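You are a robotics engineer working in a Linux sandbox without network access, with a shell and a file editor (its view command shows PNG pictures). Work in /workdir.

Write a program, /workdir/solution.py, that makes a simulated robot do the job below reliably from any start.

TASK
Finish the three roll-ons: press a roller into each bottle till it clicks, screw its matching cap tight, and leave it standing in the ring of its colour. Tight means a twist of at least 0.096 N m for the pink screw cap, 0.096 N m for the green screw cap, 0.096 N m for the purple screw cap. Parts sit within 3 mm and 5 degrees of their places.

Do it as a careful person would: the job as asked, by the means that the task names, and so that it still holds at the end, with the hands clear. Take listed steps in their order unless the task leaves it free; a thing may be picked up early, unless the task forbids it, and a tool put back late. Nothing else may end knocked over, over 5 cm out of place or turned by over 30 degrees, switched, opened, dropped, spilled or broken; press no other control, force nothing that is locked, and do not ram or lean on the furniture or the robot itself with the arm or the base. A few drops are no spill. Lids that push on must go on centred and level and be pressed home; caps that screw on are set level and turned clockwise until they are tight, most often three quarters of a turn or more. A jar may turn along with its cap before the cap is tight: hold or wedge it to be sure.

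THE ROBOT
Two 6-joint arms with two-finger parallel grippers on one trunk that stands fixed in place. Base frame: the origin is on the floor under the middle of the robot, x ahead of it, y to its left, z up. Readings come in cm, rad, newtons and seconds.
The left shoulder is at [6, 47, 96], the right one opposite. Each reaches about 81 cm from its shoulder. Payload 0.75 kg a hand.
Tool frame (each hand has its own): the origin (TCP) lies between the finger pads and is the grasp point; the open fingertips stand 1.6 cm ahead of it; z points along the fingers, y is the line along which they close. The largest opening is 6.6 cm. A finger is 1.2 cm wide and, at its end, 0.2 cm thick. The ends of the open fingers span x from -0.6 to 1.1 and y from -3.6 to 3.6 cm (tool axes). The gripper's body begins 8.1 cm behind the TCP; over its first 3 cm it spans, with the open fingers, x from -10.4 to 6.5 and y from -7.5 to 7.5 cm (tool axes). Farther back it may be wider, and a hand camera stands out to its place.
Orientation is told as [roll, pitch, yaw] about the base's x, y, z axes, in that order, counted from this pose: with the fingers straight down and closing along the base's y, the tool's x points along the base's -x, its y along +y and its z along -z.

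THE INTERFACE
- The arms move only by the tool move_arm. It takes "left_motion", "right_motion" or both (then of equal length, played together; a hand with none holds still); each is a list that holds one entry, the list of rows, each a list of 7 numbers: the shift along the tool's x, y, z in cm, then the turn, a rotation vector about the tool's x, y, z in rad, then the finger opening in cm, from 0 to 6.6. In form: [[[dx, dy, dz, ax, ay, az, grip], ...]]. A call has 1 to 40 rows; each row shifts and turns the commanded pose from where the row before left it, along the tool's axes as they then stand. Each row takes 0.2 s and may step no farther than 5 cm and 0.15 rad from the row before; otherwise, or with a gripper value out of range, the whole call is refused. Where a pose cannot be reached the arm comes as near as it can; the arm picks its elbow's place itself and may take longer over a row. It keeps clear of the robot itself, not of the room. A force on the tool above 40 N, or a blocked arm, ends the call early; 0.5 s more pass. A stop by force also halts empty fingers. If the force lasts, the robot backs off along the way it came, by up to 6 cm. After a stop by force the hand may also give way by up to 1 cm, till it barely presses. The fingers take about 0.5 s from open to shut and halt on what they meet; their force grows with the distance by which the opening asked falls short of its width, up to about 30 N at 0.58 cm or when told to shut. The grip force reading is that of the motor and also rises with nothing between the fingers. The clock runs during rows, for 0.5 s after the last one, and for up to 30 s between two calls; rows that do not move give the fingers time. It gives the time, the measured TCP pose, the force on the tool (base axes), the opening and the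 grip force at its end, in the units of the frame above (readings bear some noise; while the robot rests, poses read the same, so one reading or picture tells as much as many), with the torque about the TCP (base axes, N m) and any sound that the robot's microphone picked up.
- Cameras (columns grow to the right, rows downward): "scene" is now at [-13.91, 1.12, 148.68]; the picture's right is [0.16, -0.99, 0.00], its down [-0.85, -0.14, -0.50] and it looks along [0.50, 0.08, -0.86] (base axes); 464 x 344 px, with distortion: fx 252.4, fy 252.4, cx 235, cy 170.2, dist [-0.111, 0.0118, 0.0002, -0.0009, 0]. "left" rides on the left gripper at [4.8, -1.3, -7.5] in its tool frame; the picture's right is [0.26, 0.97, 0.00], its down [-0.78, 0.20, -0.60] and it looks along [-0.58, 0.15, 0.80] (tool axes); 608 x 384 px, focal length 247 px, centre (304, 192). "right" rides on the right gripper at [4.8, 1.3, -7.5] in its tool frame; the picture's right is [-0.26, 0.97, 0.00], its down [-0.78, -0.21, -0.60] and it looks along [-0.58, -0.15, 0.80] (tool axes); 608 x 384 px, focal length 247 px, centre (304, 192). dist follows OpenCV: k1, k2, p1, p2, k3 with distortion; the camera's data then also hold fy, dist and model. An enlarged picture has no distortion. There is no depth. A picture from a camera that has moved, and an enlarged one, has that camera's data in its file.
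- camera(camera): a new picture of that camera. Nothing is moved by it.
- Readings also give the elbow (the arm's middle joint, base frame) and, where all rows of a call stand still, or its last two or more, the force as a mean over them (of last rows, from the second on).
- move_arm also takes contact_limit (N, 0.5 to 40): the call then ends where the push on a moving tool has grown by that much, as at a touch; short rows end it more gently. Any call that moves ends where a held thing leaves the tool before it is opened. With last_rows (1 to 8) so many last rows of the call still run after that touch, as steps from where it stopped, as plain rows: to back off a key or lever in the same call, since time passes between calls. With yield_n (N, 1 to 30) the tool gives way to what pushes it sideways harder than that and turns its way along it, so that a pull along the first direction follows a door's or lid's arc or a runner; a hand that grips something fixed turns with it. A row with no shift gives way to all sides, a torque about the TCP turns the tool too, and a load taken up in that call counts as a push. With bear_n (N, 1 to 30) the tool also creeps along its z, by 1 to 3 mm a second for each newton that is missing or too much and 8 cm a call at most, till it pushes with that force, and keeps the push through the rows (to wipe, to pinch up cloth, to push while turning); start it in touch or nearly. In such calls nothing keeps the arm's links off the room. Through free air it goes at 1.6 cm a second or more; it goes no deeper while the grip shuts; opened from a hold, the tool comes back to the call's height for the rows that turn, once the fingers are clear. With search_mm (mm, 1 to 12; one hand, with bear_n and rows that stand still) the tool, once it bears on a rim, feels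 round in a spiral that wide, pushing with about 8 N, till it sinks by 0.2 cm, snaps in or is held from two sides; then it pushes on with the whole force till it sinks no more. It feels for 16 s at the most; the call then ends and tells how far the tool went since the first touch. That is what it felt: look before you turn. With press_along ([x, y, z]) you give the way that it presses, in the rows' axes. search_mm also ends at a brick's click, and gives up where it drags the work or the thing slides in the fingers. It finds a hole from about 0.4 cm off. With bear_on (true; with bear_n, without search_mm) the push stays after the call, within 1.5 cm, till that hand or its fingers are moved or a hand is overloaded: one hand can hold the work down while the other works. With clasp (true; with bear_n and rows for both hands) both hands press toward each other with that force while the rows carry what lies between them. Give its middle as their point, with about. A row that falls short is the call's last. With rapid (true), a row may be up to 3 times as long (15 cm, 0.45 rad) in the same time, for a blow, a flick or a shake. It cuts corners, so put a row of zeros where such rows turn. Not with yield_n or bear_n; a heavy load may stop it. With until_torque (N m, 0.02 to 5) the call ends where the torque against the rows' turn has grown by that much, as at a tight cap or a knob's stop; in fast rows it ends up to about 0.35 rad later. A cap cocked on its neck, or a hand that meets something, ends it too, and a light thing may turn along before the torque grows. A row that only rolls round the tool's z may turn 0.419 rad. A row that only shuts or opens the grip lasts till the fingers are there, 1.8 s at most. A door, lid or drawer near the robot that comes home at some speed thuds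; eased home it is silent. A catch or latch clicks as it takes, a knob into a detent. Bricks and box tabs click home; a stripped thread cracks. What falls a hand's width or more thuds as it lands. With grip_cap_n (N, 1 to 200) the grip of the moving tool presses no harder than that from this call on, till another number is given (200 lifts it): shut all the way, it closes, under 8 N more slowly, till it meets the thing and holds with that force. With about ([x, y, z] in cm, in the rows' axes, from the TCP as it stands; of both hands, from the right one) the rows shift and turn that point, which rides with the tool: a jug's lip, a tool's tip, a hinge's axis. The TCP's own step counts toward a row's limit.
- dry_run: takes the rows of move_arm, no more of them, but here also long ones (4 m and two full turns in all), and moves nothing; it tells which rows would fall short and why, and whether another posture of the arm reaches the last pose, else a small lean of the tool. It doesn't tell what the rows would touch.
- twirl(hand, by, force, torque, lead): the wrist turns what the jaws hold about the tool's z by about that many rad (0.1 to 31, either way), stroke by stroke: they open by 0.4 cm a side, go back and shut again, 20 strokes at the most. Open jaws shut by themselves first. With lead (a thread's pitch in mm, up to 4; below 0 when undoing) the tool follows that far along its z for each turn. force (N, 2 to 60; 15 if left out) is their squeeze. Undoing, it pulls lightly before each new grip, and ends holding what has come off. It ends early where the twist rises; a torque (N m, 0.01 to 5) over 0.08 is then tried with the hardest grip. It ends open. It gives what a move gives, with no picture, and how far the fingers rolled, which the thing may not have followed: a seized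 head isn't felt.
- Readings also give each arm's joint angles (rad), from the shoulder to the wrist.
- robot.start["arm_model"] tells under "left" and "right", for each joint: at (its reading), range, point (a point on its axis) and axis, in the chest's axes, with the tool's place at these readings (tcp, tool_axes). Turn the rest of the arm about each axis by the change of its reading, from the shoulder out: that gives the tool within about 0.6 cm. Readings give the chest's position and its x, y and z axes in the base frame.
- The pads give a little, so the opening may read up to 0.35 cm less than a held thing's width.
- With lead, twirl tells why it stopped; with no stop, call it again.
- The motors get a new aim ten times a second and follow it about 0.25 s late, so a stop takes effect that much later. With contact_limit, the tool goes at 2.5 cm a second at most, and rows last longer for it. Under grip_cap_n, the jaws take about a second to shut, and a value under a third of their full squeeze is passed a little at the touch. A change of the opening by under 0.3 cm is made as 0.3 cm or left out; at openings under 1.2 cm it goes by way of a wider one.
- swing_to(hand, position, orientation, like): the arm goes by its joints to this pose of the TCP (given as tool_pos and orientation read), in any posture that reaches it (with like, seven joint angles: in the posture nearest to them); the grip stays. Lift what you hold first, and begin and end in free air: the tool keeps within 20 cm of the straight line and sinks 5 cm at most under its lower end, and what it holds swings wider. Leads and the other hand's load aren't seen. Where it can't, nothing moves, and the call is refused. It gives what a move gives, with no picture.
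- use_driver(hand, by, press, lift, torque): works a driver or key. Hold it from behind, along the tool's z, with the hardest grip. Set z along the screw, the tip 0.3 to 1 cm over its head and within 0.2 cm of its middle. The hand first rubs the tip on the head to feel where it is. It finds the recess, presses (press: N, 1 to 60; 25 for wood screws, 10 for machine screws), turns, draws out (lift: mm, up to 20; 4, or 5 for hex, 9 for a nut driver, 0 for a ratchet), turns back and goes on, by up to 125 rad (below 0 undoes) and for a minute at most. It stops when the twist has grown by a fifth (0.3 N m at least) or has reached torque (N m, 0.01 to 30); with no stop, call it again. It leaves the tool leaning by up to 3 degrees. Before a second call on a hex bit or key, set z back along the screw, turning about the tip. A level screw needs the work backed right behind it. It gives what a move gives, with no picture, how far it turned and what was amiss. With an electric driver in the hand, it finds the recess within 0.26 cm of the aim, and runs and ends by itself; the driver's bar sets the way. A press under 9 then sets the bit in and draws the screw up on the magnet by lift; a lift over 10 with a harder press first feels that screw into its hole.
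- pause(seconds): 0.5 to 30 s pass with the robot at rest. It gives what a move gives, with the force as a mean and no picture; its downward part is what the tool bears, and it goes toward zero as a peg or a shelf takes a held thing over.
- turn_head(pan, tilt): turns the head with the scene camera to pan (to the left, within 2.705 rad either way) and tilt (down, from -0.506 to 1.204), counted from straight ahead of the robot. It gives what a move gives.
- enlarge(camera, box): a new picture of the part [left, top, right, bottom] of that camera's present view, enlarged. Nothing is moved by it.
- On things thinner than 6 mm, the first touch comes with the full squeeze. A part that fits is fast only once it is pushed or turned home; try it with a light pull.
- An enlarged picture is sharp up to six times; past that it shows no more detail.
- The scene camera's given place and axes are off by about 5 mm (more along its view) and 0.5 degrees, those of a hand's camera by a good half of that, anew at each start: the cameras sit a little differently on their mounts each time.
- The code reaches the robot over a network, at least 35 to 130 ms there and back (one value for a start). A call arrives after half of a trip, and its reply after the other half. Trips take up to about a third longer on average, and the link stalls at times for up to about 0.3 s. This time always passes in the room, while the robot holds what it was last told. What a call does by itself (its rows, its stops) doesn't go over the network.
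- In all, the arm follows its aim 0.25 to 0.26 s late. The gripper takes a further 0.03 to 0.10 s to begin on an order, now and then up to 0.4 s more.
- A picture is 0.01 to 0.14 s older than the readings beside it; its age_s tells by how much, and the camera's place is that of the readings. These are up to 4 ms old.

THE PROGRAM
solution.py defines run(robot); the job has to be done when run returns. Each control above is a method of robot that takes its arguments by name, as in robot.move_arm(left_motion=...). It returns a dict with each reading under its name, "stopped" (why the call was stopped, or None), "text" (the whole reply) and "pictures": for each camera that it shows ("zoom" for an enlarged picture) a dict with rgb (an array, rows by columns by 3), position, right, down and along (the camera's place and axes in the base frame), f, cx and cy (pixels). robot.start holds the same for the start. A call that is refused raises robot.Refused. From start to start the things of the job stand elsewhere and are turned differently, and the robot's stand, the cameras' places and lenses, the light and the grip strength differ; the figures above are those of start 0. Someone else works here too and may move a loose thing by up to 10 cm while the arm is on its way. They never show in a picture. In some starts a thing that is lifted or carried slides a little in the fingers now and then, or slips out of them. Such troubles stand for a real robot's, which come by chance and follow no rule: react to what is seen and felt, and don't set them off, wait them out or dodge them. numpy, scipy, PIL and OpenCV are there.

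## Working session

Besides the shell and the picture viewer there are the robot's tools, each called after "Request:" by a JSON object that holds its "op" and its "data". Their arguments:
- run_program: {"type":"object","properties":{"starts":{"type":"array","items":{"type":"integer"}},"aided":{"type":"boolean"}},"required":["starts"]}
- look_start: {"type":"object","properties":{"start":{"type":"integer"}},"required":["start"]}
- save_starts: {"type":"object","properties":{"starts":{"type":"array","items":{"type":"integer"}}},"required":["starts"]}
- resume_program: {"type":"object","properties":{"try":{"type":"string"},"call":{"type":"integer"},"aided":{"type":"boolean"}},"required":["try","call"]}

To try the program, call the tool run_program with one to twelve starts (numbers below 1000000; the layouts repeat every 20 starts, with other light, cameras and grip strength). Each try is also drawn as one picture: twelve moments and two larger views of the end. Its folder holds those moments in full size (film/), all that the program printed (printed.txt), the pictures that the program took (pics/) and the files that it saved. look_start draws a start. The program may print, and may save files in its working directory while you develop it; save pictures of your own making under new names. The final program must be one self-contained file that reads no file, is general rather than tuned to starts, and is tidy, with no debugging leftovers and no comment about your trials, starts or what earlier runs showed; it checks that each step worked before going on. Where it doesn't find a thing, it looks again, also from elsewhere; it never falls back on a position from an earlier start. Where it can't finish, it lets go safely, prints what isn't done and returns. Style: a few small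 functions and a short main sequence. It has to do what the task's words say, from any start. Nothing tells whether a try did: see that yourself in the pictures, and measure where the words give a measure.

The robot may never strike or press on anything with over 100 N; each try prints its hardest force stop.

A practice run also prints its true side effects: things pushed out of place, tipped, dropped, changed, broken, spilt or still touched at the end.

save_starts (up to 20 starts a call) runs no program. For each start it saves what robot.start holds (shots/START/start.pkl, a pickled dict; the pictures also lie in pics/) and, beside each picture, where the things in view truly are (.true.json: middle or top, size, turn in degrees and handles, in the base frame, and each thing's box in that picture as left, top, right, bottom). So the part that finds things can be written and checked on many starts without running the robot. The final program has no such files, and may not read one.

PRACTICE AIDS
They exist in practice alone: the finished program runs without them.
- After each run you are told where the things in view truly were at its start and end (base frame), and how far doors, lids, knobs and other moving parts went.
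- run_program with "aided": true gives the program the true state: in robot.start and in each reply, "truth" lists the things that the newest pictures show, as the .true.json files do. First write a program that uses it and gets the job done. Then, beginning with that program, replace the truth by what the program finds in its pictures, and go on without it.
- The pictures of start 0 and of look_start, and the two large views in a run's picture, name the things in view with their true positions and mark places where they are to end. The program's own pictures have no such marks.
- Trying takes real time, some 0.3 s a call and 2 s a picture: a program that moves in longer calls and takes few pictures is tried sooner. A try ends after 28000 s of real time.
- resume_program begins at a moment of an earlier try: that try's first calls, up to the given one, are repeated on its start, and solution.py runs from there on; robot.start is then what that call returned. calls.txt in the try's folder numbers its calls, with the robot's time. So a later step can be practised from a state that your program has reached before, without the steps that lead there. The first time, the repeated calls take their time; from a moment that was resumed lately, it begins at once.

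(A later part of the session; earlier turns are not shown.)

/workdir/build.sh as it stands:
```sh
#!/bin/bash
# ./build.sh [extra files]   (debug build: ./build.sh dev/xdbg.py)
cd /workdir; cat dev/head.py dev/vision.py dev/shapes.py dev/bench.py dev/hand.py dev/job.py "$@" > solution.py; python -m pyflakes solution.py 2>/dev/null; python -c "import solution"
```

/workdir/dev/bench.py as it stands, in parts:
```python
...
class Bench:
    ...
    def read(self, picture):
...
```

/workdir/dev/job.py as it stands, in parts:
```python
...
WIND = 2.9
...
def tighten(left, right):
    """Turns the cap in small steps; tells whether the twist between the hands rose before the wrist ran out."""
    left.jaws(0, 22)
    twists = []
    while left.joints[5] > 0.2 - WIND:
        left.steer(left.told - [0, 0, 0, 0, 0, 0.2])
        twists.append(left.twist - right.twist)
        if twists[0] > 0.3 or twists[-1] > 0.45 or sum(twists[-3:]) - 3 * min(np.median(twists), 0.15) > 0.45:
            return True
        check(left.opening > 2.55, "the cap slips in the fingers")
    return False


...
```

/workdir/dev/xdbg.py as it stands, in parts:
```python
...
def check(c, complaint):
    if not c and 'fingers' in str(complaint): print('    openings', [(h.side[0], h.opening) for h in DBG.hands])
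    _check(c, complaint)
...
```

```bash
cd /workdir && cat dev/hand.py dev/xdbg.py
```

```text
FINGER = np.array([[1.24, 1.22, -0.5], [0.81, 0.31, 1.6], [0.81, 0, 1.6], [-0.14, 0, 1.6], [-1.26, 0.31, -1.5],
                   [-2.3, 0.6, -4.5], [2.0, 3.0, -4.5], [2.0, 0.3, -4.5]])
STIFFNESS = np.array([45, 300, 330, 20, 50, 20])
SHOULDER_END = 1.22


class Hand:
    """One arm with its camera: where it is read to be, and the joint angles that it was last told."""

    def __init__(self, robot, side):
        self.robot, self.side = robot, side
        model, chest = robot.start["arm_model"][side], np.array(robot.start["chest position"])
        self.zero, self.pivots, self.hinges = (np.delete(model[k], 2, 0) for k in ("at", "point", "axis"))
        self.pivots, self.hinges = self.pivots + chest, unit(self.hinges)
        self.home = np.array(model["tcp"]) + chest, Rotation.from_matrix(np.transpose(model["tool_axes"])).as_matrix()
        self.rest = self.pivots[1] + [22, 0, 7]
        self.slack = np.array([[-3, -40, -8, -3, -8, -4], [3, -4, 4, 3, 0, 4]]) / 1000
        self.lens = self.cast = self.mount = self.bias = self.mate = None
        self.held = self.source = self.stance = self.clicked = None
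        self.read(robot.start)
        self.told, self.grip = self.joints, 6.6

    def read(self, reply):
        self.reply, self.opening = reply, reply[self.side + "_opening"]
        self.push, self.twist = reply[self.side + "_force"][2], reply[self.side + "_wrist_torque"][2]
        self.clicked = self.clicked or "snap" in reply["text"]
        self.pos = np.array(reply[self.side + "_tool_pos"])
        self.rot = Rotation.from_euler("xyz", reply[self.side + "_orientation"]).as_matrix() @ DOWN
        self.joints = self.inverse(self.pos, self.rot, np.delete(reply[self.side + "_joint angles"], 2))
        if "commanded pose is now" in reply["text"] or self.side + " hand out of reach" in reply["text"]:
            self.told = self.joints + self.slack.mean(0)

    def note(self, reply):
        self.read(reply)
        self.mate.read(reply)
        check(not reply.get("stopped"), reply.get("stopped"))

    def forward(self, joints):
        """The tool's place and axes at these joint angles, and how they change with each."""
        rot, shift, hinges, pivots = np.eye(3), np.zeros(3), [], []
        for hinge, pivot, angle in zip(self.hinges, self.pivots, joints - self.zero):
            hinges.append(rot @ hinge)
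            pivots.append(rot @ pivot + shift)
            rot = rot @ turn(hinge * angle)
            shift = pivots[-1] - rot @ pivot
        pos = rot @ self.home[0] + shift
        return pos, rot @ self.home[1], np.c_[np.cross(hinges, pos - pivots), hinges].T

    def inverse(self, pos, rot, joints):
        weights = np.array([1, 1, 1, 20, 20, 20])
        for _ in range(30):
            now, axes, rates = self.forward(joints)
            miss, rates = weights * np.r_[pos - now, turn_of(rot @ axes.T)], weights[:, None] * rates
            if abs(miss).max() < 1e-3:
                break
            step = np.linalg.solve(rates.T @ rates + 0.01 * np.eye(6), rates.T @ miss)
            joints = joints + step * min(1, 0.3 / abs(step).max())
        return joints

    def heading(self, point):
        """Axes whose x points from the shoulder toward a place."""
        way = point - self.pivots[0]
        return turn(UP * np.arctan2(way[1], way[0]))

    def facing(self, point, tilt, roll=0.0):
        """Tool axes that point away from the shoulder, tilted from straight down."""
        return self.heading(point) @ turn([0, -tilt, 0]) @ DOWN @ turn([0, 0, roll])

    def posture(self, pos, rot):
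        tilt = np.arccos(np.clip(-rot[2, 2], -1, 1))
        roll = turn_of(self.facing(pos, tilt).T @ rot)[2]
        return self.inverse(pos, rot, np.array([turn_of(self.heading(pos))[2], 0.6, 1.3, 0, 1.2 - tilt, roll]))

    def ease(self, poses):
        """How far the arm stays from the shoulder's end and from a straight elbow or wrist, at the worst of these poses."""
        joints = np.array([self.posture(*pose) for pose in poses])
        return min(0.5, *(5 * (SHOULDER_END - joints[:, 1])), *(joints[:, 2] - 0.25), *joints[:, 4])

    def best_tilt(self, points, least):
        """The tilt that is easiest at all of these points."""
        return max(np.arange(least, 1.0, 0.03), key=lambda tilt: self.ease([(p, self.facing(p, tilt)) for p in points]))

    def hold(self, thing):
        self.held = thing.moved(self.rot.T, -self.pos @ self.rot)

    def load(self):
        return self.held.moved(self.rot, self.pos)

    def swing(self, pos, rot):
        before, self.told = self.joints, self.posture(pos, rot)
        pos, rot, _ = self.forward(self.told)
        self.note(self.robot.swing_to(hand=self.side, position=pos.tolist(), like=np.insert(self.told, 2, 0).tolist(),
                                      orientation=Rotation.from_matrix(rot @ DOWN).as_euler("xyz").tolist()))
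        self.learn((self.joints - before) * (abs(self.joints - before) > 0.03), before)

    def steer(self, *goals, pace=1.0, **options):
        """Tells the joints these angles one after the other; pace is in cm a row."""
        rows = []
        for goal in goals:
            (pos, rot, _), (end, axes, _) = self.forward(self.told), self.forward(goal)
            twist = turn_of(rot.T @ axes)
            count = int(max(np.linalg.norm(end - pos) / pace, np.linalg.norm(twist) / 0.12)) + 1
            rows += [[*((end - pos) @ rot @ turn(twist * i / count) / count), *(twist / count), self.grip] for i in range(count)]
            self.told = goal
        self.play(rows + [[0] * 6 + [self.grip]], **options)

    def play(self, rows, **options):
        for first in range(0, len(rows), 40):
            self.note(self.robot.move_arm(**{self.side + "_motion": [np.array(rows[first:first + 40]).tolist()]}, **options))

    def glide(self, pos, rot, pace=1.0, **options):
        """Moves the tool to a pose as read, first taking up the slack of each joint that has to turn."""
        before, rates, self.bias = self.joints, self.forward(self.joints)[2], None
        way = self.inverse(pos, rot, before) - before
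        if np.linalg.norm(pos - self.pos) < 0.4 and np.linalg.norm(turn_of(rot @ self.rot.T)) < 0.015:
            way = np.r_[np.linalg.solve(rates[:3, :3], pos - self.pos), 0, 0, 0]
        lead, asked = self.told - before, abs(way) > [0.0005, 0.001, 0.001, 0.003, 0.003, 0.004]
        taut = np.where(way > 0, np.maximum(lead, self.slack[1]), np.minimum(lead, self.slack[0]))
        taut = before + np.where(asked, taut, lead)
        self.steer(taut, taut + way, pace=pace, **options)
        self.learn(way * asked, before)

    def learn(self, way, before):
        """Notes by how much each joint lags when it turns that way."""
        lead = self.told - self.joints
        for joint in np.flatnonzero((way != 0) & (abs(lead - self.slack.mean(0)) < 0.04) & (self.push < 5)):
            side = int(way[joint] > 0)
            moved = (self.joints - before)[joint] * np.sign(way[joint]) > 0.002
            self.slack[side, joint] += (0.6 if moved else 1.0) * (lead[joint] - self.slack[side, joint])

    def reach(self, pos, rot, near=0.06, height=0.15, pace=1.0):
        """Glides to a pose until the tool is that near across and in height; a miss in height alone is let be."""
        for attempt in range(8):
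            miss = pos - self.pos
            if attempt and np.hypot(*miss[:2]) < near and abs(miss[2]) < height and np.linalg.norm(turn_of(rot @ self.rot.T)) < 0.02:
                return True
            self.glide(pos - UP * miss[2] * (attempt and abs(miss[2]) < height / 2), rot, pace)
        return False

    def press(self, pos, rot, force, pace=0.3, **options):
        """Holds a pose while pushing with a force; the aim is bent by as much as the soft joints give."""
        hold = self.inverse(pos, rot, self.joints)
        rates = self.forward(hold)[2]
        if self.bias is None:
            self.bias = np.r_[self.told[0] - self.joints[0], self.slack[1, 1], self.slack.mean(0)[2:]]
        self.steer(hold + self.bias + force @ rates[:3] / 100 / STIFFNESS, pace=pace, **options)
        miss, twist = pos - self.pos, turn_of(rot @ self.rot.T)
        miss, twist = (v - unit(force) * (v @ unit(force)) for v in (miss, twist))
        self.bias = self.bias + np.clip(0.7 * np.linalg.solve(rates, np.r_[miss, twist]), -0.01, 0.01)

    def relax(self):
        """Lets the joints rest where they are, so that the hand pushes on nothing."""
        self.steer(self.joints + self.slack.mean(0))

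    def parked(self):
        return np.linalg.norm(self.pos - self.rest) < 3

    def park(self):
        """Rises, and goes aside where it hides nothing from the head."""
        if self.pos[2] < self.rest[2] - 10:
            self.glide(np.r_[self.pos[:2], self.rest[2] - 9], self.rot, 2.5)
        if not self.parked():
            self.swing(self.rest, self.facing(self.rest, 0))

    def jaws(self, opening, force=200):
        self.grip = opening
        self.play([[0.0] * 6 + [opening]] * 3, grip_cap_n=force)

    def fingers(self):
        """The corners of both fingers in the tool's axes."""
        return [(FINGER + [0, self.opening / 2, 0]) * [1, side, 1] for side in (1, -1)]

    def calibrate(self):
        """Takes the camera's tint from the board, and its true place from the outline of the fingers."""
        self.note(self.robot.pause(seconds=1))
        picture = self.robot.camera(camera=self.side)["pictures"][self.side]
        self.lens = {**picture, **{k: picture[k] @ self.rot for k in ("right", "down", "along")}}
        self.lens["position"] = (picture["position"] - self.pos) @ self.rot
        self.cast, self.mount = colour_cast(picture["rgb"]), np.zeros(3)
        view = View(self.lens, self.cast)
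        points, normals = [], []
        for corners, side in zip(self.fingers(), (-1, 1)):
            for i, count in ((0, 14), (2, 6), (3, 14)):
                points += list(corners[i] + np.outer(np.linspace(0.15, 0.9, count), corners[i + 1] - corners[i]))
                normals += [unit(view.project(corners[i + 1]) - view.project(corners[i]))[::-1] * [side, -side]] * count
        grid, light = np.mgrid[-1:1:11j, -1:1:11j, -1:1:11j].reshape(3, -1).T, view.rgb.max(2)
        for span, band in ((0.9, 5), (0.27, 2.5), (0.08, 1.2), (0.03, 1.0)):
            shifts = self.mount + grid * span
            pixels = view.project(points - shifts[:, None])
            step = sum(np.sign(b) * view.sample(light, pixels + b * np.array(normals)) for b in band * np.array([-1, -0.5, 0.5, 1]))
            self.mount = shifts[step.sum(1).argmax()]

    def look(self, things, margin):
        """An enlarged picture of these things, with the fingers masked out."""
        wide = View(self.lens, 0, self.mount)
        ends = np.array([(t.at(h) - self.pos) @ self.rot for t in things for h in (0, t.shape.height)])
        room = (max(t.shape.radius for t in things) + margin) * wide.f / np.maximum(wide.depth(ends), 5)[:, None]
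        size = np.array(wide.free.shape[::-1])
        low, high = (np.clip(edge, 0, size) for edge in ((wide.project(ends) - room).min(0), (wide.project(ends) + room).max(0)))
        half = size / 2 * max(*((high - low) / size), 1 / 5)
        middle = np.clip((low + high) / 2, half, size - half)
        picture = self.robot.enlarge(camera=self.side, box=np.rint(np.r_[middle - half, middle + half]).astype(int).tolist())
        view = View(picture["pictures"]["zoom"], self.cast)
        self.rot = Rotation.from_matrix(view.axes.T @ wide.axes).as_matrix()
        self.pos = view.eye - self.rot @ self.lens["position"]
        self.joints = self.inverse(self.pos, self.rot, self.joints)
        view.eye = view.eye + self.rot @ self.mount
        for corners in self.fingers():
            view.cover(self.pos + corners @ self.rot.T, 5 + view.f / 100)
        return view


import pickle, time
np.set_printoptions(precision=2, suppress=True, linewidth=200)
import builtins
def print(*a):
    with open('log.txt', 'a') as f: builtins.print(*a, file=f)
    if not str(a[0]).startswith((' ', '==')): builtins.print(*a)
KEYS = ('time_s', 'left_', 'right_', 'chest', 'head', 'left joints', 'right joints')
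def extra(r): return ' | '.join(l for l in r['text'].split('\n') if not l.startswith(KEYS))
def show(h, tag=''):
    r = h.reply; s = h.side
    print('   ', tag, s[0], 't', r['time_s'], 'pos', h.pos, 'q', h.joints[[2, 4, 5]], 'lead', np.round(1000 * (h.told - h.joints)).astype(int), 'F', r[s + '_force'], 'Tz', r[s + '_wrist_torque'][2], 'op', h.opening, extra(r)[:200])
NAMES = {'purple': ('lavender', 'purple'), 'green': ('mint', 'green'), 'pink': ('rose', 'pink'), 'white': ('roller',)}
class DBG: shots = []; truth = []; calls = 0; pic = None; n = 0; last = {}
def tshow(colour):
    for t in DBG.truth:
        if any(n in t['name'] for n in NAMES[colour]): print('        true', t['name'], t['centre'], 'yaw', t.get('yaw'), 'tilt', t.get('tilt'))
def sname(shape): return next(k for k, v in globals().items() if v is shape)
def dump(view, things, tag):
    ok, jpg = cv2.imencode('.png', view.rgb.astype(np.uint8)[:, :, ::-1])
    pic = {k: v for k, v in view.picture.items() if k != 'rgb'}
    with open('shots.pkl', 'ab') as f: pickle.dump((tag, pic, jpg, view.cast, view.eye, np.packbits(view.free0), things, DBG.calls, DBG.truth), f)
    DBG.n += 1
def brief(t): return (sname(t.shape), t.colour, t.foot, t.axis, t.match)
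class Spy:
    def __init__(self, robot): self.robot = robot; self.start = robot.start; self.Refused = robot.Refused
    def __getattr__(self, name):
        def call(**kw):
            r = getattr(self.robot, name)(**kw); DBG.calls += 1
            if r.get('pictures') and r.get('truth'): DBG.truth = r['truth']
            if 'time_s' in r and extra(r): print('    !', DBG.calls, name, 't', r['time_s'], extra(r)[:250])
            return r
        return call
_vinit = View.__init__
def vinit(self, picture, cast, shift=0.0): _vinit(self, picture, cast, shift); self.picture, self.cast, self.log = picture, cast, []; self.free0 = self.free
View.__init__ = vinit
_look = Hand.look
def look(self, things, margin): v = _look(self, things, margin); v.free0 = v.free.copy(); v.hand = self; return v
Hand.look = look
_locate = View.locate
def locate(self, thing, within, rise, lean):
    t = _locate(self, thing, within, rise, lean); h = getattr(self, 'hand', None)
    if h:
        print('  #%d c%d' % (DBG.n, DBG.calls), h.side[0], sname(t.shape), t.colour, 'm %.2f' % t.match, 'foot', t.foot, 'ax', t.axis[:2], 'moved', t.foot - thing.foot, 'tool', (t.foot - h.pos) @ h.rot, *(('rel', (self.log[0].foot - t.foot) @ (turn(between(UP, t.axis)))) if self.log else ()))
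        self.free0 = self.free.copy(); dump(self, [brief(t), brief(thing), within, rise, lean], h.side); self.log.append(t)
    return t
View.locate = locate
_follow = View.follow
def follow(view, load):
    h = view.hand; view.hand = None; view.free0 = view.free.copy(); t = _follow(view, load); view.hand = h
    print('  #%d c%d' % (DBG.n, DBG.calls), h.side[0], sname(t.shape), t.colour, 'm %.2f' % t.match, 'foot', t.foot, 'ax', t.axis[:2], 'moved', t.foot - load.foot, 'tool', (t.foot - h.pos) @ h.rot, 'LOAD 1')
    dump(view, [brief(t), brief(load), .8, .8, .06], h.side); view.log.append(t); return t
View.follow = follow
_check = check
def check(c, complaint):
    if not c and 'fingers' in str(complaint): print('    openings', [(h.side[0], h.opening) for h in DBG.hands])
    _check(c, complaint)
DBG.hands = []
_hinit = Hand.__init__
def hinit(self, *a): _hinit(self, *a); DBG.hands.append(self)
Hand.__init__ = hinit
def wrap(name, after=None):
    f = globals()[name]
    def g(*a, **k):
        if not after: print('==', name, 'call', DBG.calls, 'cpu %.0f' % time.process_time(), *[x for x in a if isinstance(x, Thing)])
        r = f(*a, **k)
        if after: after(r, *a)
        return r
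    globals()[name] = g
for n in 'fit_roller press_roller shift set_cap screw_cap put_in_ring clear_hands'.split(): wrap(n)
for n in 'grip lower carry wind_back release'.split(): wrap(n, lambda r, h, *a, n=n: show(h, n + ('' if r is None else ' %.2f' % r)))
def surveyed(_, robot, hands, b, *a):
    print('  #%d c%d survey level %.1f' % (DBG.n, DBG.calls, b.level), ' '.join('%s%s%s %.2f' % (sname(t.shape)[:3], t.colour[:2], np.round(t.foot[:2], 1), t.merit) for t in b.things))
    b.view.free0 = np.ones_like(b.view.free); dump(b.view, [brief(t) for t in b.things], 'scene')
    for t in DBG.truth:
        key = t['name'] if t['name'] != 'roller' else None
        now = (t['centre'], t.get('tilt'))
        if key and key in DBG.last and (np.linalg.norm(np.subtract(now[0], DBG.last[key][0])) > 0.25 or (now[1] or 0) > 2): print('        true', t['name'], t['centre'], 'yaw', t.get('yaw'), 'tilt', t.get('tilt'))
        DBG.last[key] = now
wrap('survey', surveyed)
_press = Hand.press
def press(self, pos, rot, force, **k): _press(self, pos, rot, force, **k); show(self, 'press %.0f' % np.linalg.norm(force))
Hand.press = press
def trace(*a):
    with open('trace.txt', 'a') as f: builtins.print(*a, file=f)
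mr = lambda v: np.round(1000 * v).astype(int)
_glide = Hand.glide
def glide(self, pos, rot, pace=1.0, **k):
    p0, l0, q0 = self.pos, self.told - self.joints, self.joints
    try: _glide(self, pos, rot, pace, **k)
    finally: trace('c%d' % DBG.calls, self.side[0], 'want', pos - p0, 'miss', self.pos - pos, 'tw', mr(turn_of(self.rot @ rot.T)), 'dq', mr(self.joints - q0), 'lead', mr(self.told - self.joints), 'sl', mr(self.slack[0, :3]), mr(self.slack[1, :3]), 'F', self.reply[self.side + '_force'], 'op', self.opening, extra(self.reply)[:80])
Hand.glide = glide
_steer = Hand.steer
def steer(self, *goals, **k):
    small = len(goals) == 1 and abs(goals[0][5] - self.told[5] + 0.2) < 1e-6
    _steer(self, *goals, **k)
    if small: DBG.tw.append((self.twist, self.mate.twist, self.opening))
Hand.steer = steer
DBG.tw = []
def tightened(r, *a):
    t = np.array(DBG.tw); DBG.tw = []
    print('    tighten', r, len(t), 'D', ' '.join('%d' % round(100 * x) for x in t[:, 0] - t[:, 1]), '| L', ' '.join('%d' % round(100 * x) for x in t[-6:, 0]), '| op', t[-3:, 2])
wrap('tighten', tightened)
_lower = lower
def lower(h, depth):
    z = h.pos[2]; _lower(h, depth); print('    lowered %.2f of %.2f, short %.2f' % (z - h.pos[2], depth, depth - z + h.pos[2]))
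_run = run
def run(robot):
    import traceback
    try: _run(Spy(robot))
    except Exception as e:
        print('CRASH', repr(e)[:200], ' < '.join('%s:%d' % (f.name, f.lineno) for f in traceback.extract_tb(e.__traceback__)[::-1][:8]))
        print('  ', traceback.format_exc())
    print('cpu %.0f' % time.process_time(), 'calls', DBG.calls)
```

```bash
cd /workdir && python - <<'E'
import re
s=open('dev/job.py').read()
s=s.replace("""    while left.joints[5] > 0.2 - WIND:
""","""    while left.joints[5] > 0.2 - WIND and left.opening > 2.55:
""")
s=s.replace("""        check(left.opening > 2.55, "the cap slips in the fingers")
""","")
open('dev/job.py','w').write(s)
E
sed -n '/^def tighten/,/^def screw_cap/p' dev/job.py; ./build.sh dev/xdbg.py; ls runs | tail -3
```

```text
def tighten(left, right):
    """Turns the cap in small steps; tells whether the twist between the hands rose before the wrist ran out."""
    left.jaws(0, 22)
    twists = []
    while left.joints[5] > 0.2 - WIND and left.opening > 2.55:
        left.steer(left.told - [0, 0, 0, 0, 0, 0.2])
        twists.append(left.twist - right.twist)
        if twists[0] > 0.3 or twists[-1] > 0.45 or sum(twists[-3:]) - 3 * min(np.median(twists), 0.15) > 0.45:
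            return True
    return False


def screw_cap(left, right, bench, bottle):
035_start38
035_start39
035_start40
```

Request:
{"op": "run_program", "data": {"starts": [41], "aided": true}}

```text
start 41: the program ran to its end; ended at 1294 s after 838 calls; force stops 0; side effects: none; picture: runs/036_start41/film.png
truly, at the start (base frame, cm): counter stand middle [56.5, -5.1, 76.2], turned -45.0 degrees; rose bottle middle [39.4, 15.4, 78.7], turned -45.0 degrees; mint bottle middle [47.6, 7.3, 78.7], turned -45.0 degrees; lavender bottle middle [38.9, 6.7, 78.7], turned -45.0 degrees; roller middle [29.6, 3.3, 76.4], turned -45.0 degrees; pink screw cap middle [65.1, -28.4, 76.6], turned -45.0 degrees; roller middle [33.5, -0.6, 76.4], turned -45.0 degrees; green screw cap middle [74.2, -22.7, 76.6], turned -45.0 degrees; roller middle [37.4, -4.4, 76.4], turned -45.0 degrees; purple screw cap middle [64.7, -19.5, 76.6], turned -45.0 degrees; roll-on leaflet middle [64.7, 22.4, 87.3], turned -45.0 degrees; roll-on kit board middle [54.0, -7.5, 74.9], turned -45.0 degrees
truly, at the end (base frame, cm): counter stand middle [56.9, -4.6, 76.2], turned -45.0 degrees; rose bottle middle [53.0, -0.7, 79.7], turned -72.0 degrees; mint bottle middle [56.9, -4.6, 79.7], turned -90.0 degrees; lavender bottle middle [60.7, -8.4, 79.7], turned -75.0 degrees; pink screw cap middle [53.0, -0.7, 84.1], turned 154.0 degrees; roller middle [53.0, -0.7, 84.2], turned -56.0 degrees; green screw cap middle [56.9, -4.6, 84.1], turned 149.0 degrees; roller middle [56.9, -4.6, 84.2], turned -75.0 degrees; purple screw cap middle [60.7, -8.4, 84.1], turned 141.0 degrees
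Trouble: the pink cap is not seen where it was
cpu 104 calls 838
```

Request:
{"op": "run_program", "data": {"starts": [42,43,44,45,46,47,48,49,50,51,52,53], "aided": true}}

```text
start 42: the program ran to its end; ended at 1274 s after 868 calls; force stops 0; side effects: none; picture: runs/037_start42/film.png
truly, at the start (base frame, cm): counter stand middle [56.0, -5.2, 76.2], turned -48.0 degrees; rose bottle middle [40.0, 16.1, 78.7], turned -48.0 degrees; mint bottle middle [47.8, 7.6, 78.7], turned -48.0 degrees; lavender bottle middle [39.1, 7.5, 78.7], turned -48.0 degrees; roller middle [29.6, 4.5, 76.4], turned -48.0 degrees; pink screw cap middle [63.4, -28.9, 76.6], turned -48.0 degrees; roller middle [33.3, 0.5, 76.4], turned -48.0 degrees; green screw cap middle [72.8, -23.7, 76.6], turned -48.0 degrees; roller middle [37.0, -3.6, 76.4], turned -48.0 degrees; purple screw cap middle [63.4, -20.1, 76.6], turned -48.0 degrees; roll-on kit board middle [53.4, -7.6, 74.9], turned -48.0 degrees; roll-on leaflet middle [74.8, 23.4, 87.3], turned -62.0 degrees
truly, at the end (base frame, cm): counter stand middle [56.7, -4.9, 76.2], turned -49.0 degrees; rose bottle middle [53.1, -0.8, 79.7], turned -79.0 degrees; mint bottle middle [56.7, -4.8, 79.7], turned -80.0 degrees; lavender bottle middle [60.2, -8.9, 79.7], turned -82.0 degrees; pink screw cap middle [53.1, -0.8, 84.1], turned 143.0 degrees; green screw cap middle [56.7, -4.8, 84.1], turned 141.0 degrees; roller middle [60.2, -8.9, 84.2], turned -75.0 degrees; purple screw cap middle [60.2, -8.9, 84.1], turned 136.0 degrees
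cpu 97 calls 868

start 43: the program ran to its end; ended at 1078 s after 746 calls; force stops 0; side effects: none; picture: runs/037_start43/film.png
truly, at the start (base frame, cm): counter stand middle [57.3, -4.5, 76.2], turned -48.0 degrees; rose bottle middle [41.5, 17.0, 78.7], turned -48.0 degrees; mint bottle middle [49.1, 8.4, 78.7], turned -48.0 degrees; lavender bottle middle [40.4, 8.4, 78.7], turned -48.0 degrees; pink screw cap middle [64.4, -28.2, 76.6], turned -48.0 degrees; roller middle [34.6, 1.4, 76.4], turned -48.0 degrees; green screw cap middle [73.9, -23.1, 76.6], turned -48.0 degrees; roller middle [38.2, -2.7, 76.4], turned -48.0 degrees; purple screw cap middle [64.6, -19.4, 76.6], turned -48.0 degrees; roll-on leaflet middle [71.2, 21.2, 87.3], turned -50.0 degrees; roll-on kit board middle [54.7, -6.8, 74.9], turned -48.0 degrees
truly, at the end (base frame, cm): counter stand middle [57.6, -4.3, 76.2], turned -48.0 degrees; rose bottle middle [54.1, -0.2, 79.7], turned -107.0 degrees; mint bottle middle [49.2, 8.4, 78.7], turned -48.0 degrees; lavender bottle middle [61.2, -8.2, 79.7], turned -81.0 degrees; roller middle [49.2, 8.4, 83.2], turned -33.0 degrees; pink screw cap middle [54.1, -0.2, 84.1], turned 123.0 degrees; roller middle [54.1, -0.2, 84.2], turned -87.0 degrees; green screw cap middle [73.9, -23.1, 76.6], turned -48.0 degrees; roller middle [61.2, -8.2, 84.2], turned -67.0 degrees; purple screw cap middle [61.2, -8.2, 84.1], turned 137.0 degrees; roll-on leaflet middle [71.2, 21.2, 87.3], turned -50.0 degrees
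Trouble: the pink bottle has slipped
Trouble: the green bottle is not seen where it was
Trouble: the green bottle is not seen where it was
Trouble: the green bottle is not seen where it was
Trouble: the green bottle is not seen where it was
Trouble: the green bottle is not seen where it was
Trouble: the green bottle is not seen where it was
Not done: the green roll-on
cpu 120 calls 746

start 44: the program ran to its end; ended at 1143 s after 787 calls; force stops 0; side effects: none; picture: runs/037_start44/film.png
truly, at the start (base frame, cm): counter stand middle [55.3, -5.0, 76.2], turned -46.0 degrees; rose bottle middle [38.9, 15.9, 78.7], turned -46.0 degrees; mint bottle middle [46.8, 7.6, 78.7], turned -46.0 degrees; lavender bottle middle [38.1, 7.3, 78.7], turned -46.0 degrees; roller middle [28.7, 4.2, 76.4], turned -46.0 degrees; pink screw cap middle [63.2, -28.5, 76.6], turned -46.0 degrees; roller middle [32.4, 0.2, 76.4], turned -46.0 degrees; green screw cap middle [72.5, -23.1, 76.6], turned -46.0 degrees; roller middle [36.2, -3.8, 76.4], turned -46.0 degrees; purple screw cap middle [63.1, -19.7, 76.6], turned -46.0 degrees; roll-on kit board middle [52.8, -7.4, 74.9], turned -46.0 degrees
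truly, at the end (base frame, cm): counter stand middle [55.8, -4.5, 76.2], turned -46.0 degrees; rose bottle middle [52.1, -0.6, 79.7], turned -75.0 degrees; mint bottle middle [55.9, -4.4, 79.7], turned -75.0 degrees; lavender bottle middle [59.6, -8.3, 79.7], turned -74.0 degrees; pink screw cap middle [52.1, -0.6, 84.1], turned 154.0 degrees; roller middle [52.1, -0.6, 84.2], turned -57.0 degrees; green screw cap middle [55.9, -4.4, 84.1], turned 153.0 degrees; roller middle [59.6, -8.3, 84.2], turned -66.0 degrees; purple screw cap middle [59.6, -8.3, 84.1], turned 143.0 degrees
cpu 91 calls 787

start 45: the program ran to its end; ended at 1748 s after 1160 calls; force stops 0; side effects: none; picture: runs/037_start45/film.png
truly, at the start (base frame, cm): counter stand middle [57.0, -5.1, 76.2], turned -46.0 degrees; rose bottle middle [40.5, 15.7, 78.7], turned -46.0 degrees; mint bottle middle [48.4, 7.4, 78.7], turned -46.0 degrees; lavender bottle middle [39.7, 7.1, 78.7], turned -46.0 degrees; roller middle [30.3, 3.9, 76.4], turned -46.0 degrees; pink screw cap middle [65.0, -28.7, 76.6], turned -46.0 degrees; roller middle [34.1, 0.0, 76.4], turned -46.0 degrees; green screw cap middle [74.3, -23.2, 76.6], turned -46.0 degrees; roller middle [37.9, -4.0, 76.4], turned -46.0 degrees; purple screw cap middle [64.8, -19.8, 76.6], turned -46.0 degrees
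truly, at the end (base frame, cm): counter stand middle [51.9, -7.7, 76.2], turned -57.0 degrees; rose bottle middle [48.9, -3.2, 79.7], turned 169.0 degrees; mint bottle middle [51.9, -7.7, 79.7], turned -82.0 degrees; lavender bottle middle [54.8, -12.2, 79.7], turned 167.0 degrees; pink screw cap middle [48.9, -3.2, 84.1], turned 44.0 degrees; roller middle [48.9, -3.2, 84.2], turned -171.0 degrees; green screw cap middle [51.9, -7.7, 84.1], turned 156.0 degrees; roller middle [54.8, -12.2, 84.2], turned 177.0 degrees; purple screw cap middle [54.8, -12.2, 84.1], turned 26.0 degrees
Trouble: it found no way there; nothing moved
Trouble: it found no way there; nothing moved
Trouble: it found no way there; nothing moved
Trouble: it found no way there; nothing moved
Trouble: the green cap is not seen where it was
Trouble: the fingers missed the green cap
Trouble: the green bottle is not seen where it was
Trouble: the fingers missed the green cap
cpu 124 calls 1156

start 46: the program ran to its end; ended at 1169 s after 831 calls; force stops 0; side effects: none; picture: runs/037_start46/film.png
truly, at the start (base frame, cm): counter stand middle [56.9, -4.8, 76.2], turned -46.0 degrees; rose bottle middle [40.3, 16.0, 78.7], turned -46.0 degrees; mint bottle middle [48.2, 7.8, 78.7], turned -46.0 degrees; lavender bottle middle [39.5, 7.4, 78.7], turned -46.0 degrees; roller middle [30.1, 4.2, 76.4], turned -46.0 degrees; pink screw cap middle [64.9, -28.2, 76.6], turned -46.0 degrees; roller middle [34.0, 0.2, 76.4], turned -46.0 degrees; green screw cap middle [74.2, -22.7, 76.6], turned -46.0 degrees; roller middle [37.8, -3.7, 76.4], turned -46.0 degrees; purple screw cap middle [64.7, -19.4, 76.6], turned -46.0 degrees
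truly, at the end (base frame, cm): counter stand middle [57.4, -4.3, 76.2], turned -46.0 degrees; rose bottle middle [53.6, -0.4, 79.7], turned -77.0 degrees; mint bottle middle [57.4, -4.2, 79.7], turned -78.0 degrees; lavender bottle middle [61.1, -8.1, 79.7], turned -77.0 degrees; pink screw cap middle [53.6, -0.4, 84.1], turned 156.0 degrees; roller middle [53.6, -0.4, 84.2], turned -59.0 degrees; green screw cap middle [57.4, -4.2, 84.1], turned 150.0 degrees; roller middle [61.1, -8.1, 84.2], turned -69.0 degrees; purple screw cap middle [61.1, -8.1, 84.1], turned 140.0 degrees
Trouble: the pink cap is not seen where it was
cpu 99 calls 831

start 47: the program ran to its end; ended at 1183 s after 852 calls; force stops 0; side effects: none; picture: runs/037_start47/film.png
truly, at the start (base frame, cm): counter stand middle [56.8, -3.6, 76.2], turned -47.0 degrees; rose bottle middle [40.5, 17.4, 78.7], turned -47.0 degrees; mint bottle middle [48.3, 9.1, 78.7], turned -47.0 degrees; lavender bottle middle [39.6, 8.8, 78.7], turned -47.0 degrees; roller middle [30.2, 5.7, 76.4], turned -47.0 degrees; pink screw cap middle [64.5, -27.2, 76.6], turned -47.0 degrees; roller middle [34.0, 1.7, 76.4], turned -47.0 degrees; green screw cap middle [73.9, -21.8, 76.6], turned -47.0 degrees; roller middle [37.7, -2.3, 76.4], turned -47.0 degrees; purple screw cap middle [64.4, -18.3, 76.6], turned -47.0 degrees
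truly, at the end (base frame, cm): counter stand middle [57.5, -3.0, 76.2], turned -46.0 degrees; rose bottle middle [53.8, 0.9, 79.7], turned -80.0 degrees; mint bottle middle [57.5, -3.0, 79.7], turned -90.0 degrees; lavender bottle middle [61.3, -6.9, 79.7], turned -83.0 degrees; pink screw cap middle [53.8, 0.9, 84.1], turned 157.0 degrees; roller middle [53.8, 0.9, 84.2], turned -59.0 degrees; green screw cap middle [57.5, -3.0, 84.1], turned 138.0 degrees; roller middle [61.3, -6.9, 84.2], turned -74.0 degrees; purple screw cap middle [61.3, -6.9, 84.1], turned 134.0 degrees
cpu 98 calls 852

start 48: the program ran to its end; ended at 1206 s after 867 calls; force stops 0; side effects: none; picture: runs/037_start48/film.png
truly, at the start (base frame, cm): counter stand middle [56.9, -3.9, 76.2], turned -47.0 degrees; rose bottle middle [40.8, 17.3, 78.7], turned -47.0 degrees; mint bottle middle [48.5, 8.9, 78.7], turned -47.0 degrees; lavender bottle middle [39.8, 8.7, 78.7], turned -47.0 degrees; pink screw cap middle [64.4, -27.5, 76.6], turned -47.0 degrees; green screw cap middle [73.8, -22.2, 76.6], turned -47.0 degrees; roller middle [37.8, -2.4, 76.4], turned -47.0 degrees; purple screw cap middle [64.4, -18.7, 76.6], turned -47.0 degrees; roll-on leaflet middle [70.4, 24.8, 87.3], turned -42.0 degrees; roll-on kit board middle [54.3, -6.2, 74.9], turned -47.0 degrees
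truly, at the end (base frame, cm): counter stand middle [57.4, -3.3, 76.2], turned -48.0 degrees; rose bottle middle [53.9, 0.8, 79.7], turned -82.0 degrees; mint bottle middle [57.5, -3.3, 79.7], turned -78.0 degrees; lavender bottle middle [61.0, -7.4, 79.7], turned -81.0 degrees; pink screw cap middle [53.9, 0.8, 84.1], turned 158.0 degrees; roller middle [53.9, 0.8, 84.2], turned -65.0 degrees; green screw cap middle [57.5, -3.3, 84.1], turned 143.0 degrees; roller middle [61.0, -7.4, 84.2], turned -74.0 degrees; purple screw cap middle [61.0, -7.4, 84.1], turned 139.0 degrees
Trouble: the purple cap is not seen where it was
cpu 96 calls 867

start 49: the program ran to its end; ended at 1285 s after 882 calls; force stops 0; side effects: none; picture: runs/037_start49/film.png
truly, at the start (base frame, cm): counter stand middle [55.8, -5.1, 76.2], turned -46.0 degrees; rose bottle middle [39.2, 15.7, 78.7], turned -46.0 degrees; mint bottle middle [47.2, 7.4, 78.7], turned -46.0 degrees; lavender bottle middle [38.5, 7.1, 78.7], turned -46.0 degrees; roller middle [29.1, 3.8, 76.4], turned -46.0 degrees; pink screw cap middle [64.0, -28.5, 76.6], turned -46.0 degrees; roller middle [32.9, -0.1, 76.4], turned -46.0 degrees; green screw cap middle [73.3, -23.0, 76.6], turned -46.0 degrees; roller middle [36.8, -4.1, 76.4], turned -46.0 degrees; purple screw cap middle [63.8, -19.7, 76.6], turned -46.0 degrees; roll-on kit board middle [53.3, -7.5, 74.9], turned -46.0 degrees
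truly, at the end (base frame, cm): counter stand middle [56.7, -4.3, 76.2], turned -46.0 degrees; rose bottle middle [53.0, -0.4, 79.7], turned -75.0 degrees; mint bottle middle [56.8, -4.3, 79.7], turned -76.0 degrees; lavender bottle middle [60.5, -8.2, 79.7], turned -78.0 degrees; pink screw cap middle [53.0, -0.4, 84.1], turned 161.0 degrees; roller middle [53.0, -0.4, 84.2], turned -57.0 degrees; green screw cap middle [56.8, -4.3, 84.1], turned 152.0 degrees; roller middle [60.5, -8.2, 84.2], turned -69.0 degrees; purple screw cap middle [60.5, -8.2, 84.1], turned 137.0 degrees
cpu 94 calls 882

start 50: the program ran to its end; ended at 1345 s after 878 calls; force stops 0; side effects: none; picture: runs/037_start50/film.png
truly, at the start (base frame, cm): counter stand middle [57.0, -5.1, 76.2], turned -46.0 degrees; rose bottle middle [40.3, 15.7, 78.7], turned -46.0 degrees; mint bottle middle [48.3, 7.4, 78.7], turned -46.0 degrees; lavender bottle middle [39.6, 7.0, 78.7], turned -46.0 degrees; roller middle [30.2, 3.8, 76.4], turned -46.0 degrees; pink screw cap middle [65.2, -28.5, 76.6], turned -46.0 degrees; roller middle [34.0, -0.2, 76.4], turned -46.0 degrees; green screw cap middle [74.4, -23.0, 76.6], turned -46.0 degrees; roller middle [37.9, -4.1, 76.4], turned -46.0 degrees; purple screw cap middle [64.9, -19.7, 76.6], turned -46.0 degrees; roll-on kit board middle [54.5, -7.5, 74.9], turned -46.0 degrees
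truly, at the end (base frame, cm): counter stand middle [57.7, -4.7, 76.2], turned -45.0 degrees; rose bottle middle [53.9, -0.9, 79.7], turned -75.0 degrees; mint bottle middle [57.8, -4.7, 79.7], turned -77.0 degrees; lavender bottle middle [61.6, -8.6, 79.7], turned -78.0 degrees; pink screw cap middle [53.9, -0.9, 84.1], turned 167.0 degrees; roller middle [53.9, -0.9, 84.2], turned -60.0 degrees; green screw cap middle [57.8, -4.7, 84.1], turned 148.0 degrees; roller middle [61.6, -8.6, 84.2], turned -72.0 degrees; purple screw cap middle [61.6, -8.6, 84.1], turned 147.0 degrees
cpu 107 calls 878

start 51: the program ran to its end; ended at 1346 s after 932 calls; force stops 0; side effects: none; picture: runs/037_start51/film.png
truly, at the start (base frame, cm): counter stand middle [56.6, -3.8, 76.2], turned -48.0 degrees; rose bottle middle [40.8, 17.7, 78.7], turned -48.0 degrees; mint bottle middle [48.5, 9.1, 78.7], turned -48.0 degrees; lavender bottle middle [39.8, 9.1, 78.7], turned -48.0 degrees; roller middle [30.2, 6.3, 76.4], turned -48.0 degrees; pink screw cap middle [63.6, -27.6, 76.6], turned -48.0 degrees; roller middle [33.9, 2.2, 76.4], turned -48.0 degrees; green screw cap middle [73.1, -22.5, 76.6], turned -48.0 degrees; roller middle [37.5, -1.9, 76.4], turned -48.0 degrees; purple screw cap middle [63.8, -18.7, 76.6], turned -48.0 degrees; roll-on kit board middle [53.9, -6.1, 74.9], turned -48.0 degrees
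truly, at the end (base frame, cm): counter stand middle [57.0, -3.4, 76.2], turned -49.0 degrees; rose bottle middle [53.5, 0.8, 79.7], turned 145.0 degrees; mint bottle middle [57.1, -3.4, 79.7], turned -85.0 degrees; lavender bottle middle [60.6, -7.5, 79.7], turned -81.0 degrees; pink screw cap middle [53.5, 0.8, 84.1], turned 21.0 degrees; roller middle [53.5, 0.8, 84.2], turned 165.0 degrees; green screw cap middle [57.1, -3.4, 84.1], turned 138.0 degrees; roller middle [60.6, -7.5, 84.2], turned -71.0 degrees; purple screw cap middle [60.6, -7.5, 84.1], turned 138.0 degrees
Trouble: the fingers missed the white roller
Trouble: stopped in row 7 (left hand): the held thing left the tool; the commanded pose is now the measured one
cpu 103 calls 932

start 52: the program ran to its end; ended at 1189 s after 854 calls; force stops 0; side effects: none; picture: runs/037_start52/film.png
truly, at the start (base frame, cm): counter stand middle [56.0, -3.4, 76.2], turned -45.0 degrees; rose bottle middle [39.0, 17.1, 78.7], turned -45.0 degrees; mint bottle middle [47.2, 9.0, 78.7], turned -45.0 degrees; lavender bottle middle [38.5, 8.5, 78.7], turned -45.0 degrees; roller middle [29.1, 5.1, 76.4], turned -45.0 degrees; pink screw cap middle [64.5, -26.7, 76.6], turned -45.0 degrees; roller middle [33.0, 1.2, 76.4], turned -45.0 degrees; green screw cap middle [73.7, -21.1, 76.6], turned -45.0 degrees; roller middle [36.9, -2.7, 76.4], turned -45.0 degrees; purple screw cap middle [64.1, -17.9, 76.6], turned -45.0 degrees; roll-on kit board middle [53.5, -5.9, 74.9], turned -45.0 degrees; roll-on leaflet middle [71.2, 23.5, 87.3], turned -40.0 degrees
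truly, at the end (base frame, cm): counter stand middle [56.6, -2.8, 76.2], turned -45.0 degrees; rose bottle middle [52.9, 1.0, 79.7], turned -78.0 degrees; mint bottle middle [56.7, -2.8, 79.7], turned -73.0 degrees; lavender bottle middle [60.4, -6.6, 79.7], turned -81.0 degrees; pink screw cap middle [52.9, 1.0, 84.1], turned 150.0 degrees; green screw cap middle [56.7, -2.8, 84.1], turned 158.0 degrees; roller middle [60.4, -6.6, 84.2], turned -73.0 degrees; purple screw cap middle [60.4, -6.6, 84.1], turned 136.0 degrees
Trouble: the purple cap is not seen where it was
cpu 92 calls 854

start 53: the program ran to its end; ended at 1242 s after 868 calls; force stops 0; side effects: none; picture: runs/037_start53/film.png
truly, at the start (base frame, cm): counter stand middle [56.6, -3.2, 76.2], turned -47.0 degrees; rose bottle middle [40.3, 17.9, 78.7], turned -47.0 degrees; mint bottle middle [48.2, 9.5, 78.7], turned -47.0 degrees; lavender bottle middle [39.4, 9.3, 78.7], turned -47.0 degrees; roller middle [30.0, 6.2, 76.4], turned -47.0 degrees; pink screw cap middle [64.2, -26.8, 76.6], turned -47.0 degrees; roller middle [33.8, 2.2, 76.4], turned -47.0 degrees; green screw cap middle [73.6, -21.5, 76.6], turned -47.0 degrees; roller middle [37.5, -1.8, 76.4], turned -47.0 degrees; purple screw cap middle [64.2, -18.0, 76.6], turned -47.0 degrees; roll-on kit board middle [54.0, -5.6, 74.9], turned -47.0 degrees; roll-on leaflet middle [74.2, 20.5, 87.3], turned -46.0 degrees
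truly, at the end (base frame, cm): counter stand middle [57.2, -2.8, 76.2], turned -46.0 degrees; rose bottle middle [53.4, 1.1, 79.7], turned -73.0 degrees; mint bottle middle [57.2, -2.8, 79.7], turned -79.0 degrees; lavender bottle middle [60.9, -6.6, 79.7], turned -73.0 degrees; pink screw cap middle [53.4, 1.1, 84.1], turned 156.0 degrees; roller middle [53.4, 1.1, 84.2], turned -55.0 degrees; green screw cap middle [57.2, -2.8, 84.1], turned 146.0 degrees; roller middle [60.9, -6.6, 84.2], turned -65.0 degrees; purple screw cap middle [60.9, -6.6, 84.1], turned 143.0 degrees
Trouble: the pink cap is not seen where it was
cpu 91 calls 868
```

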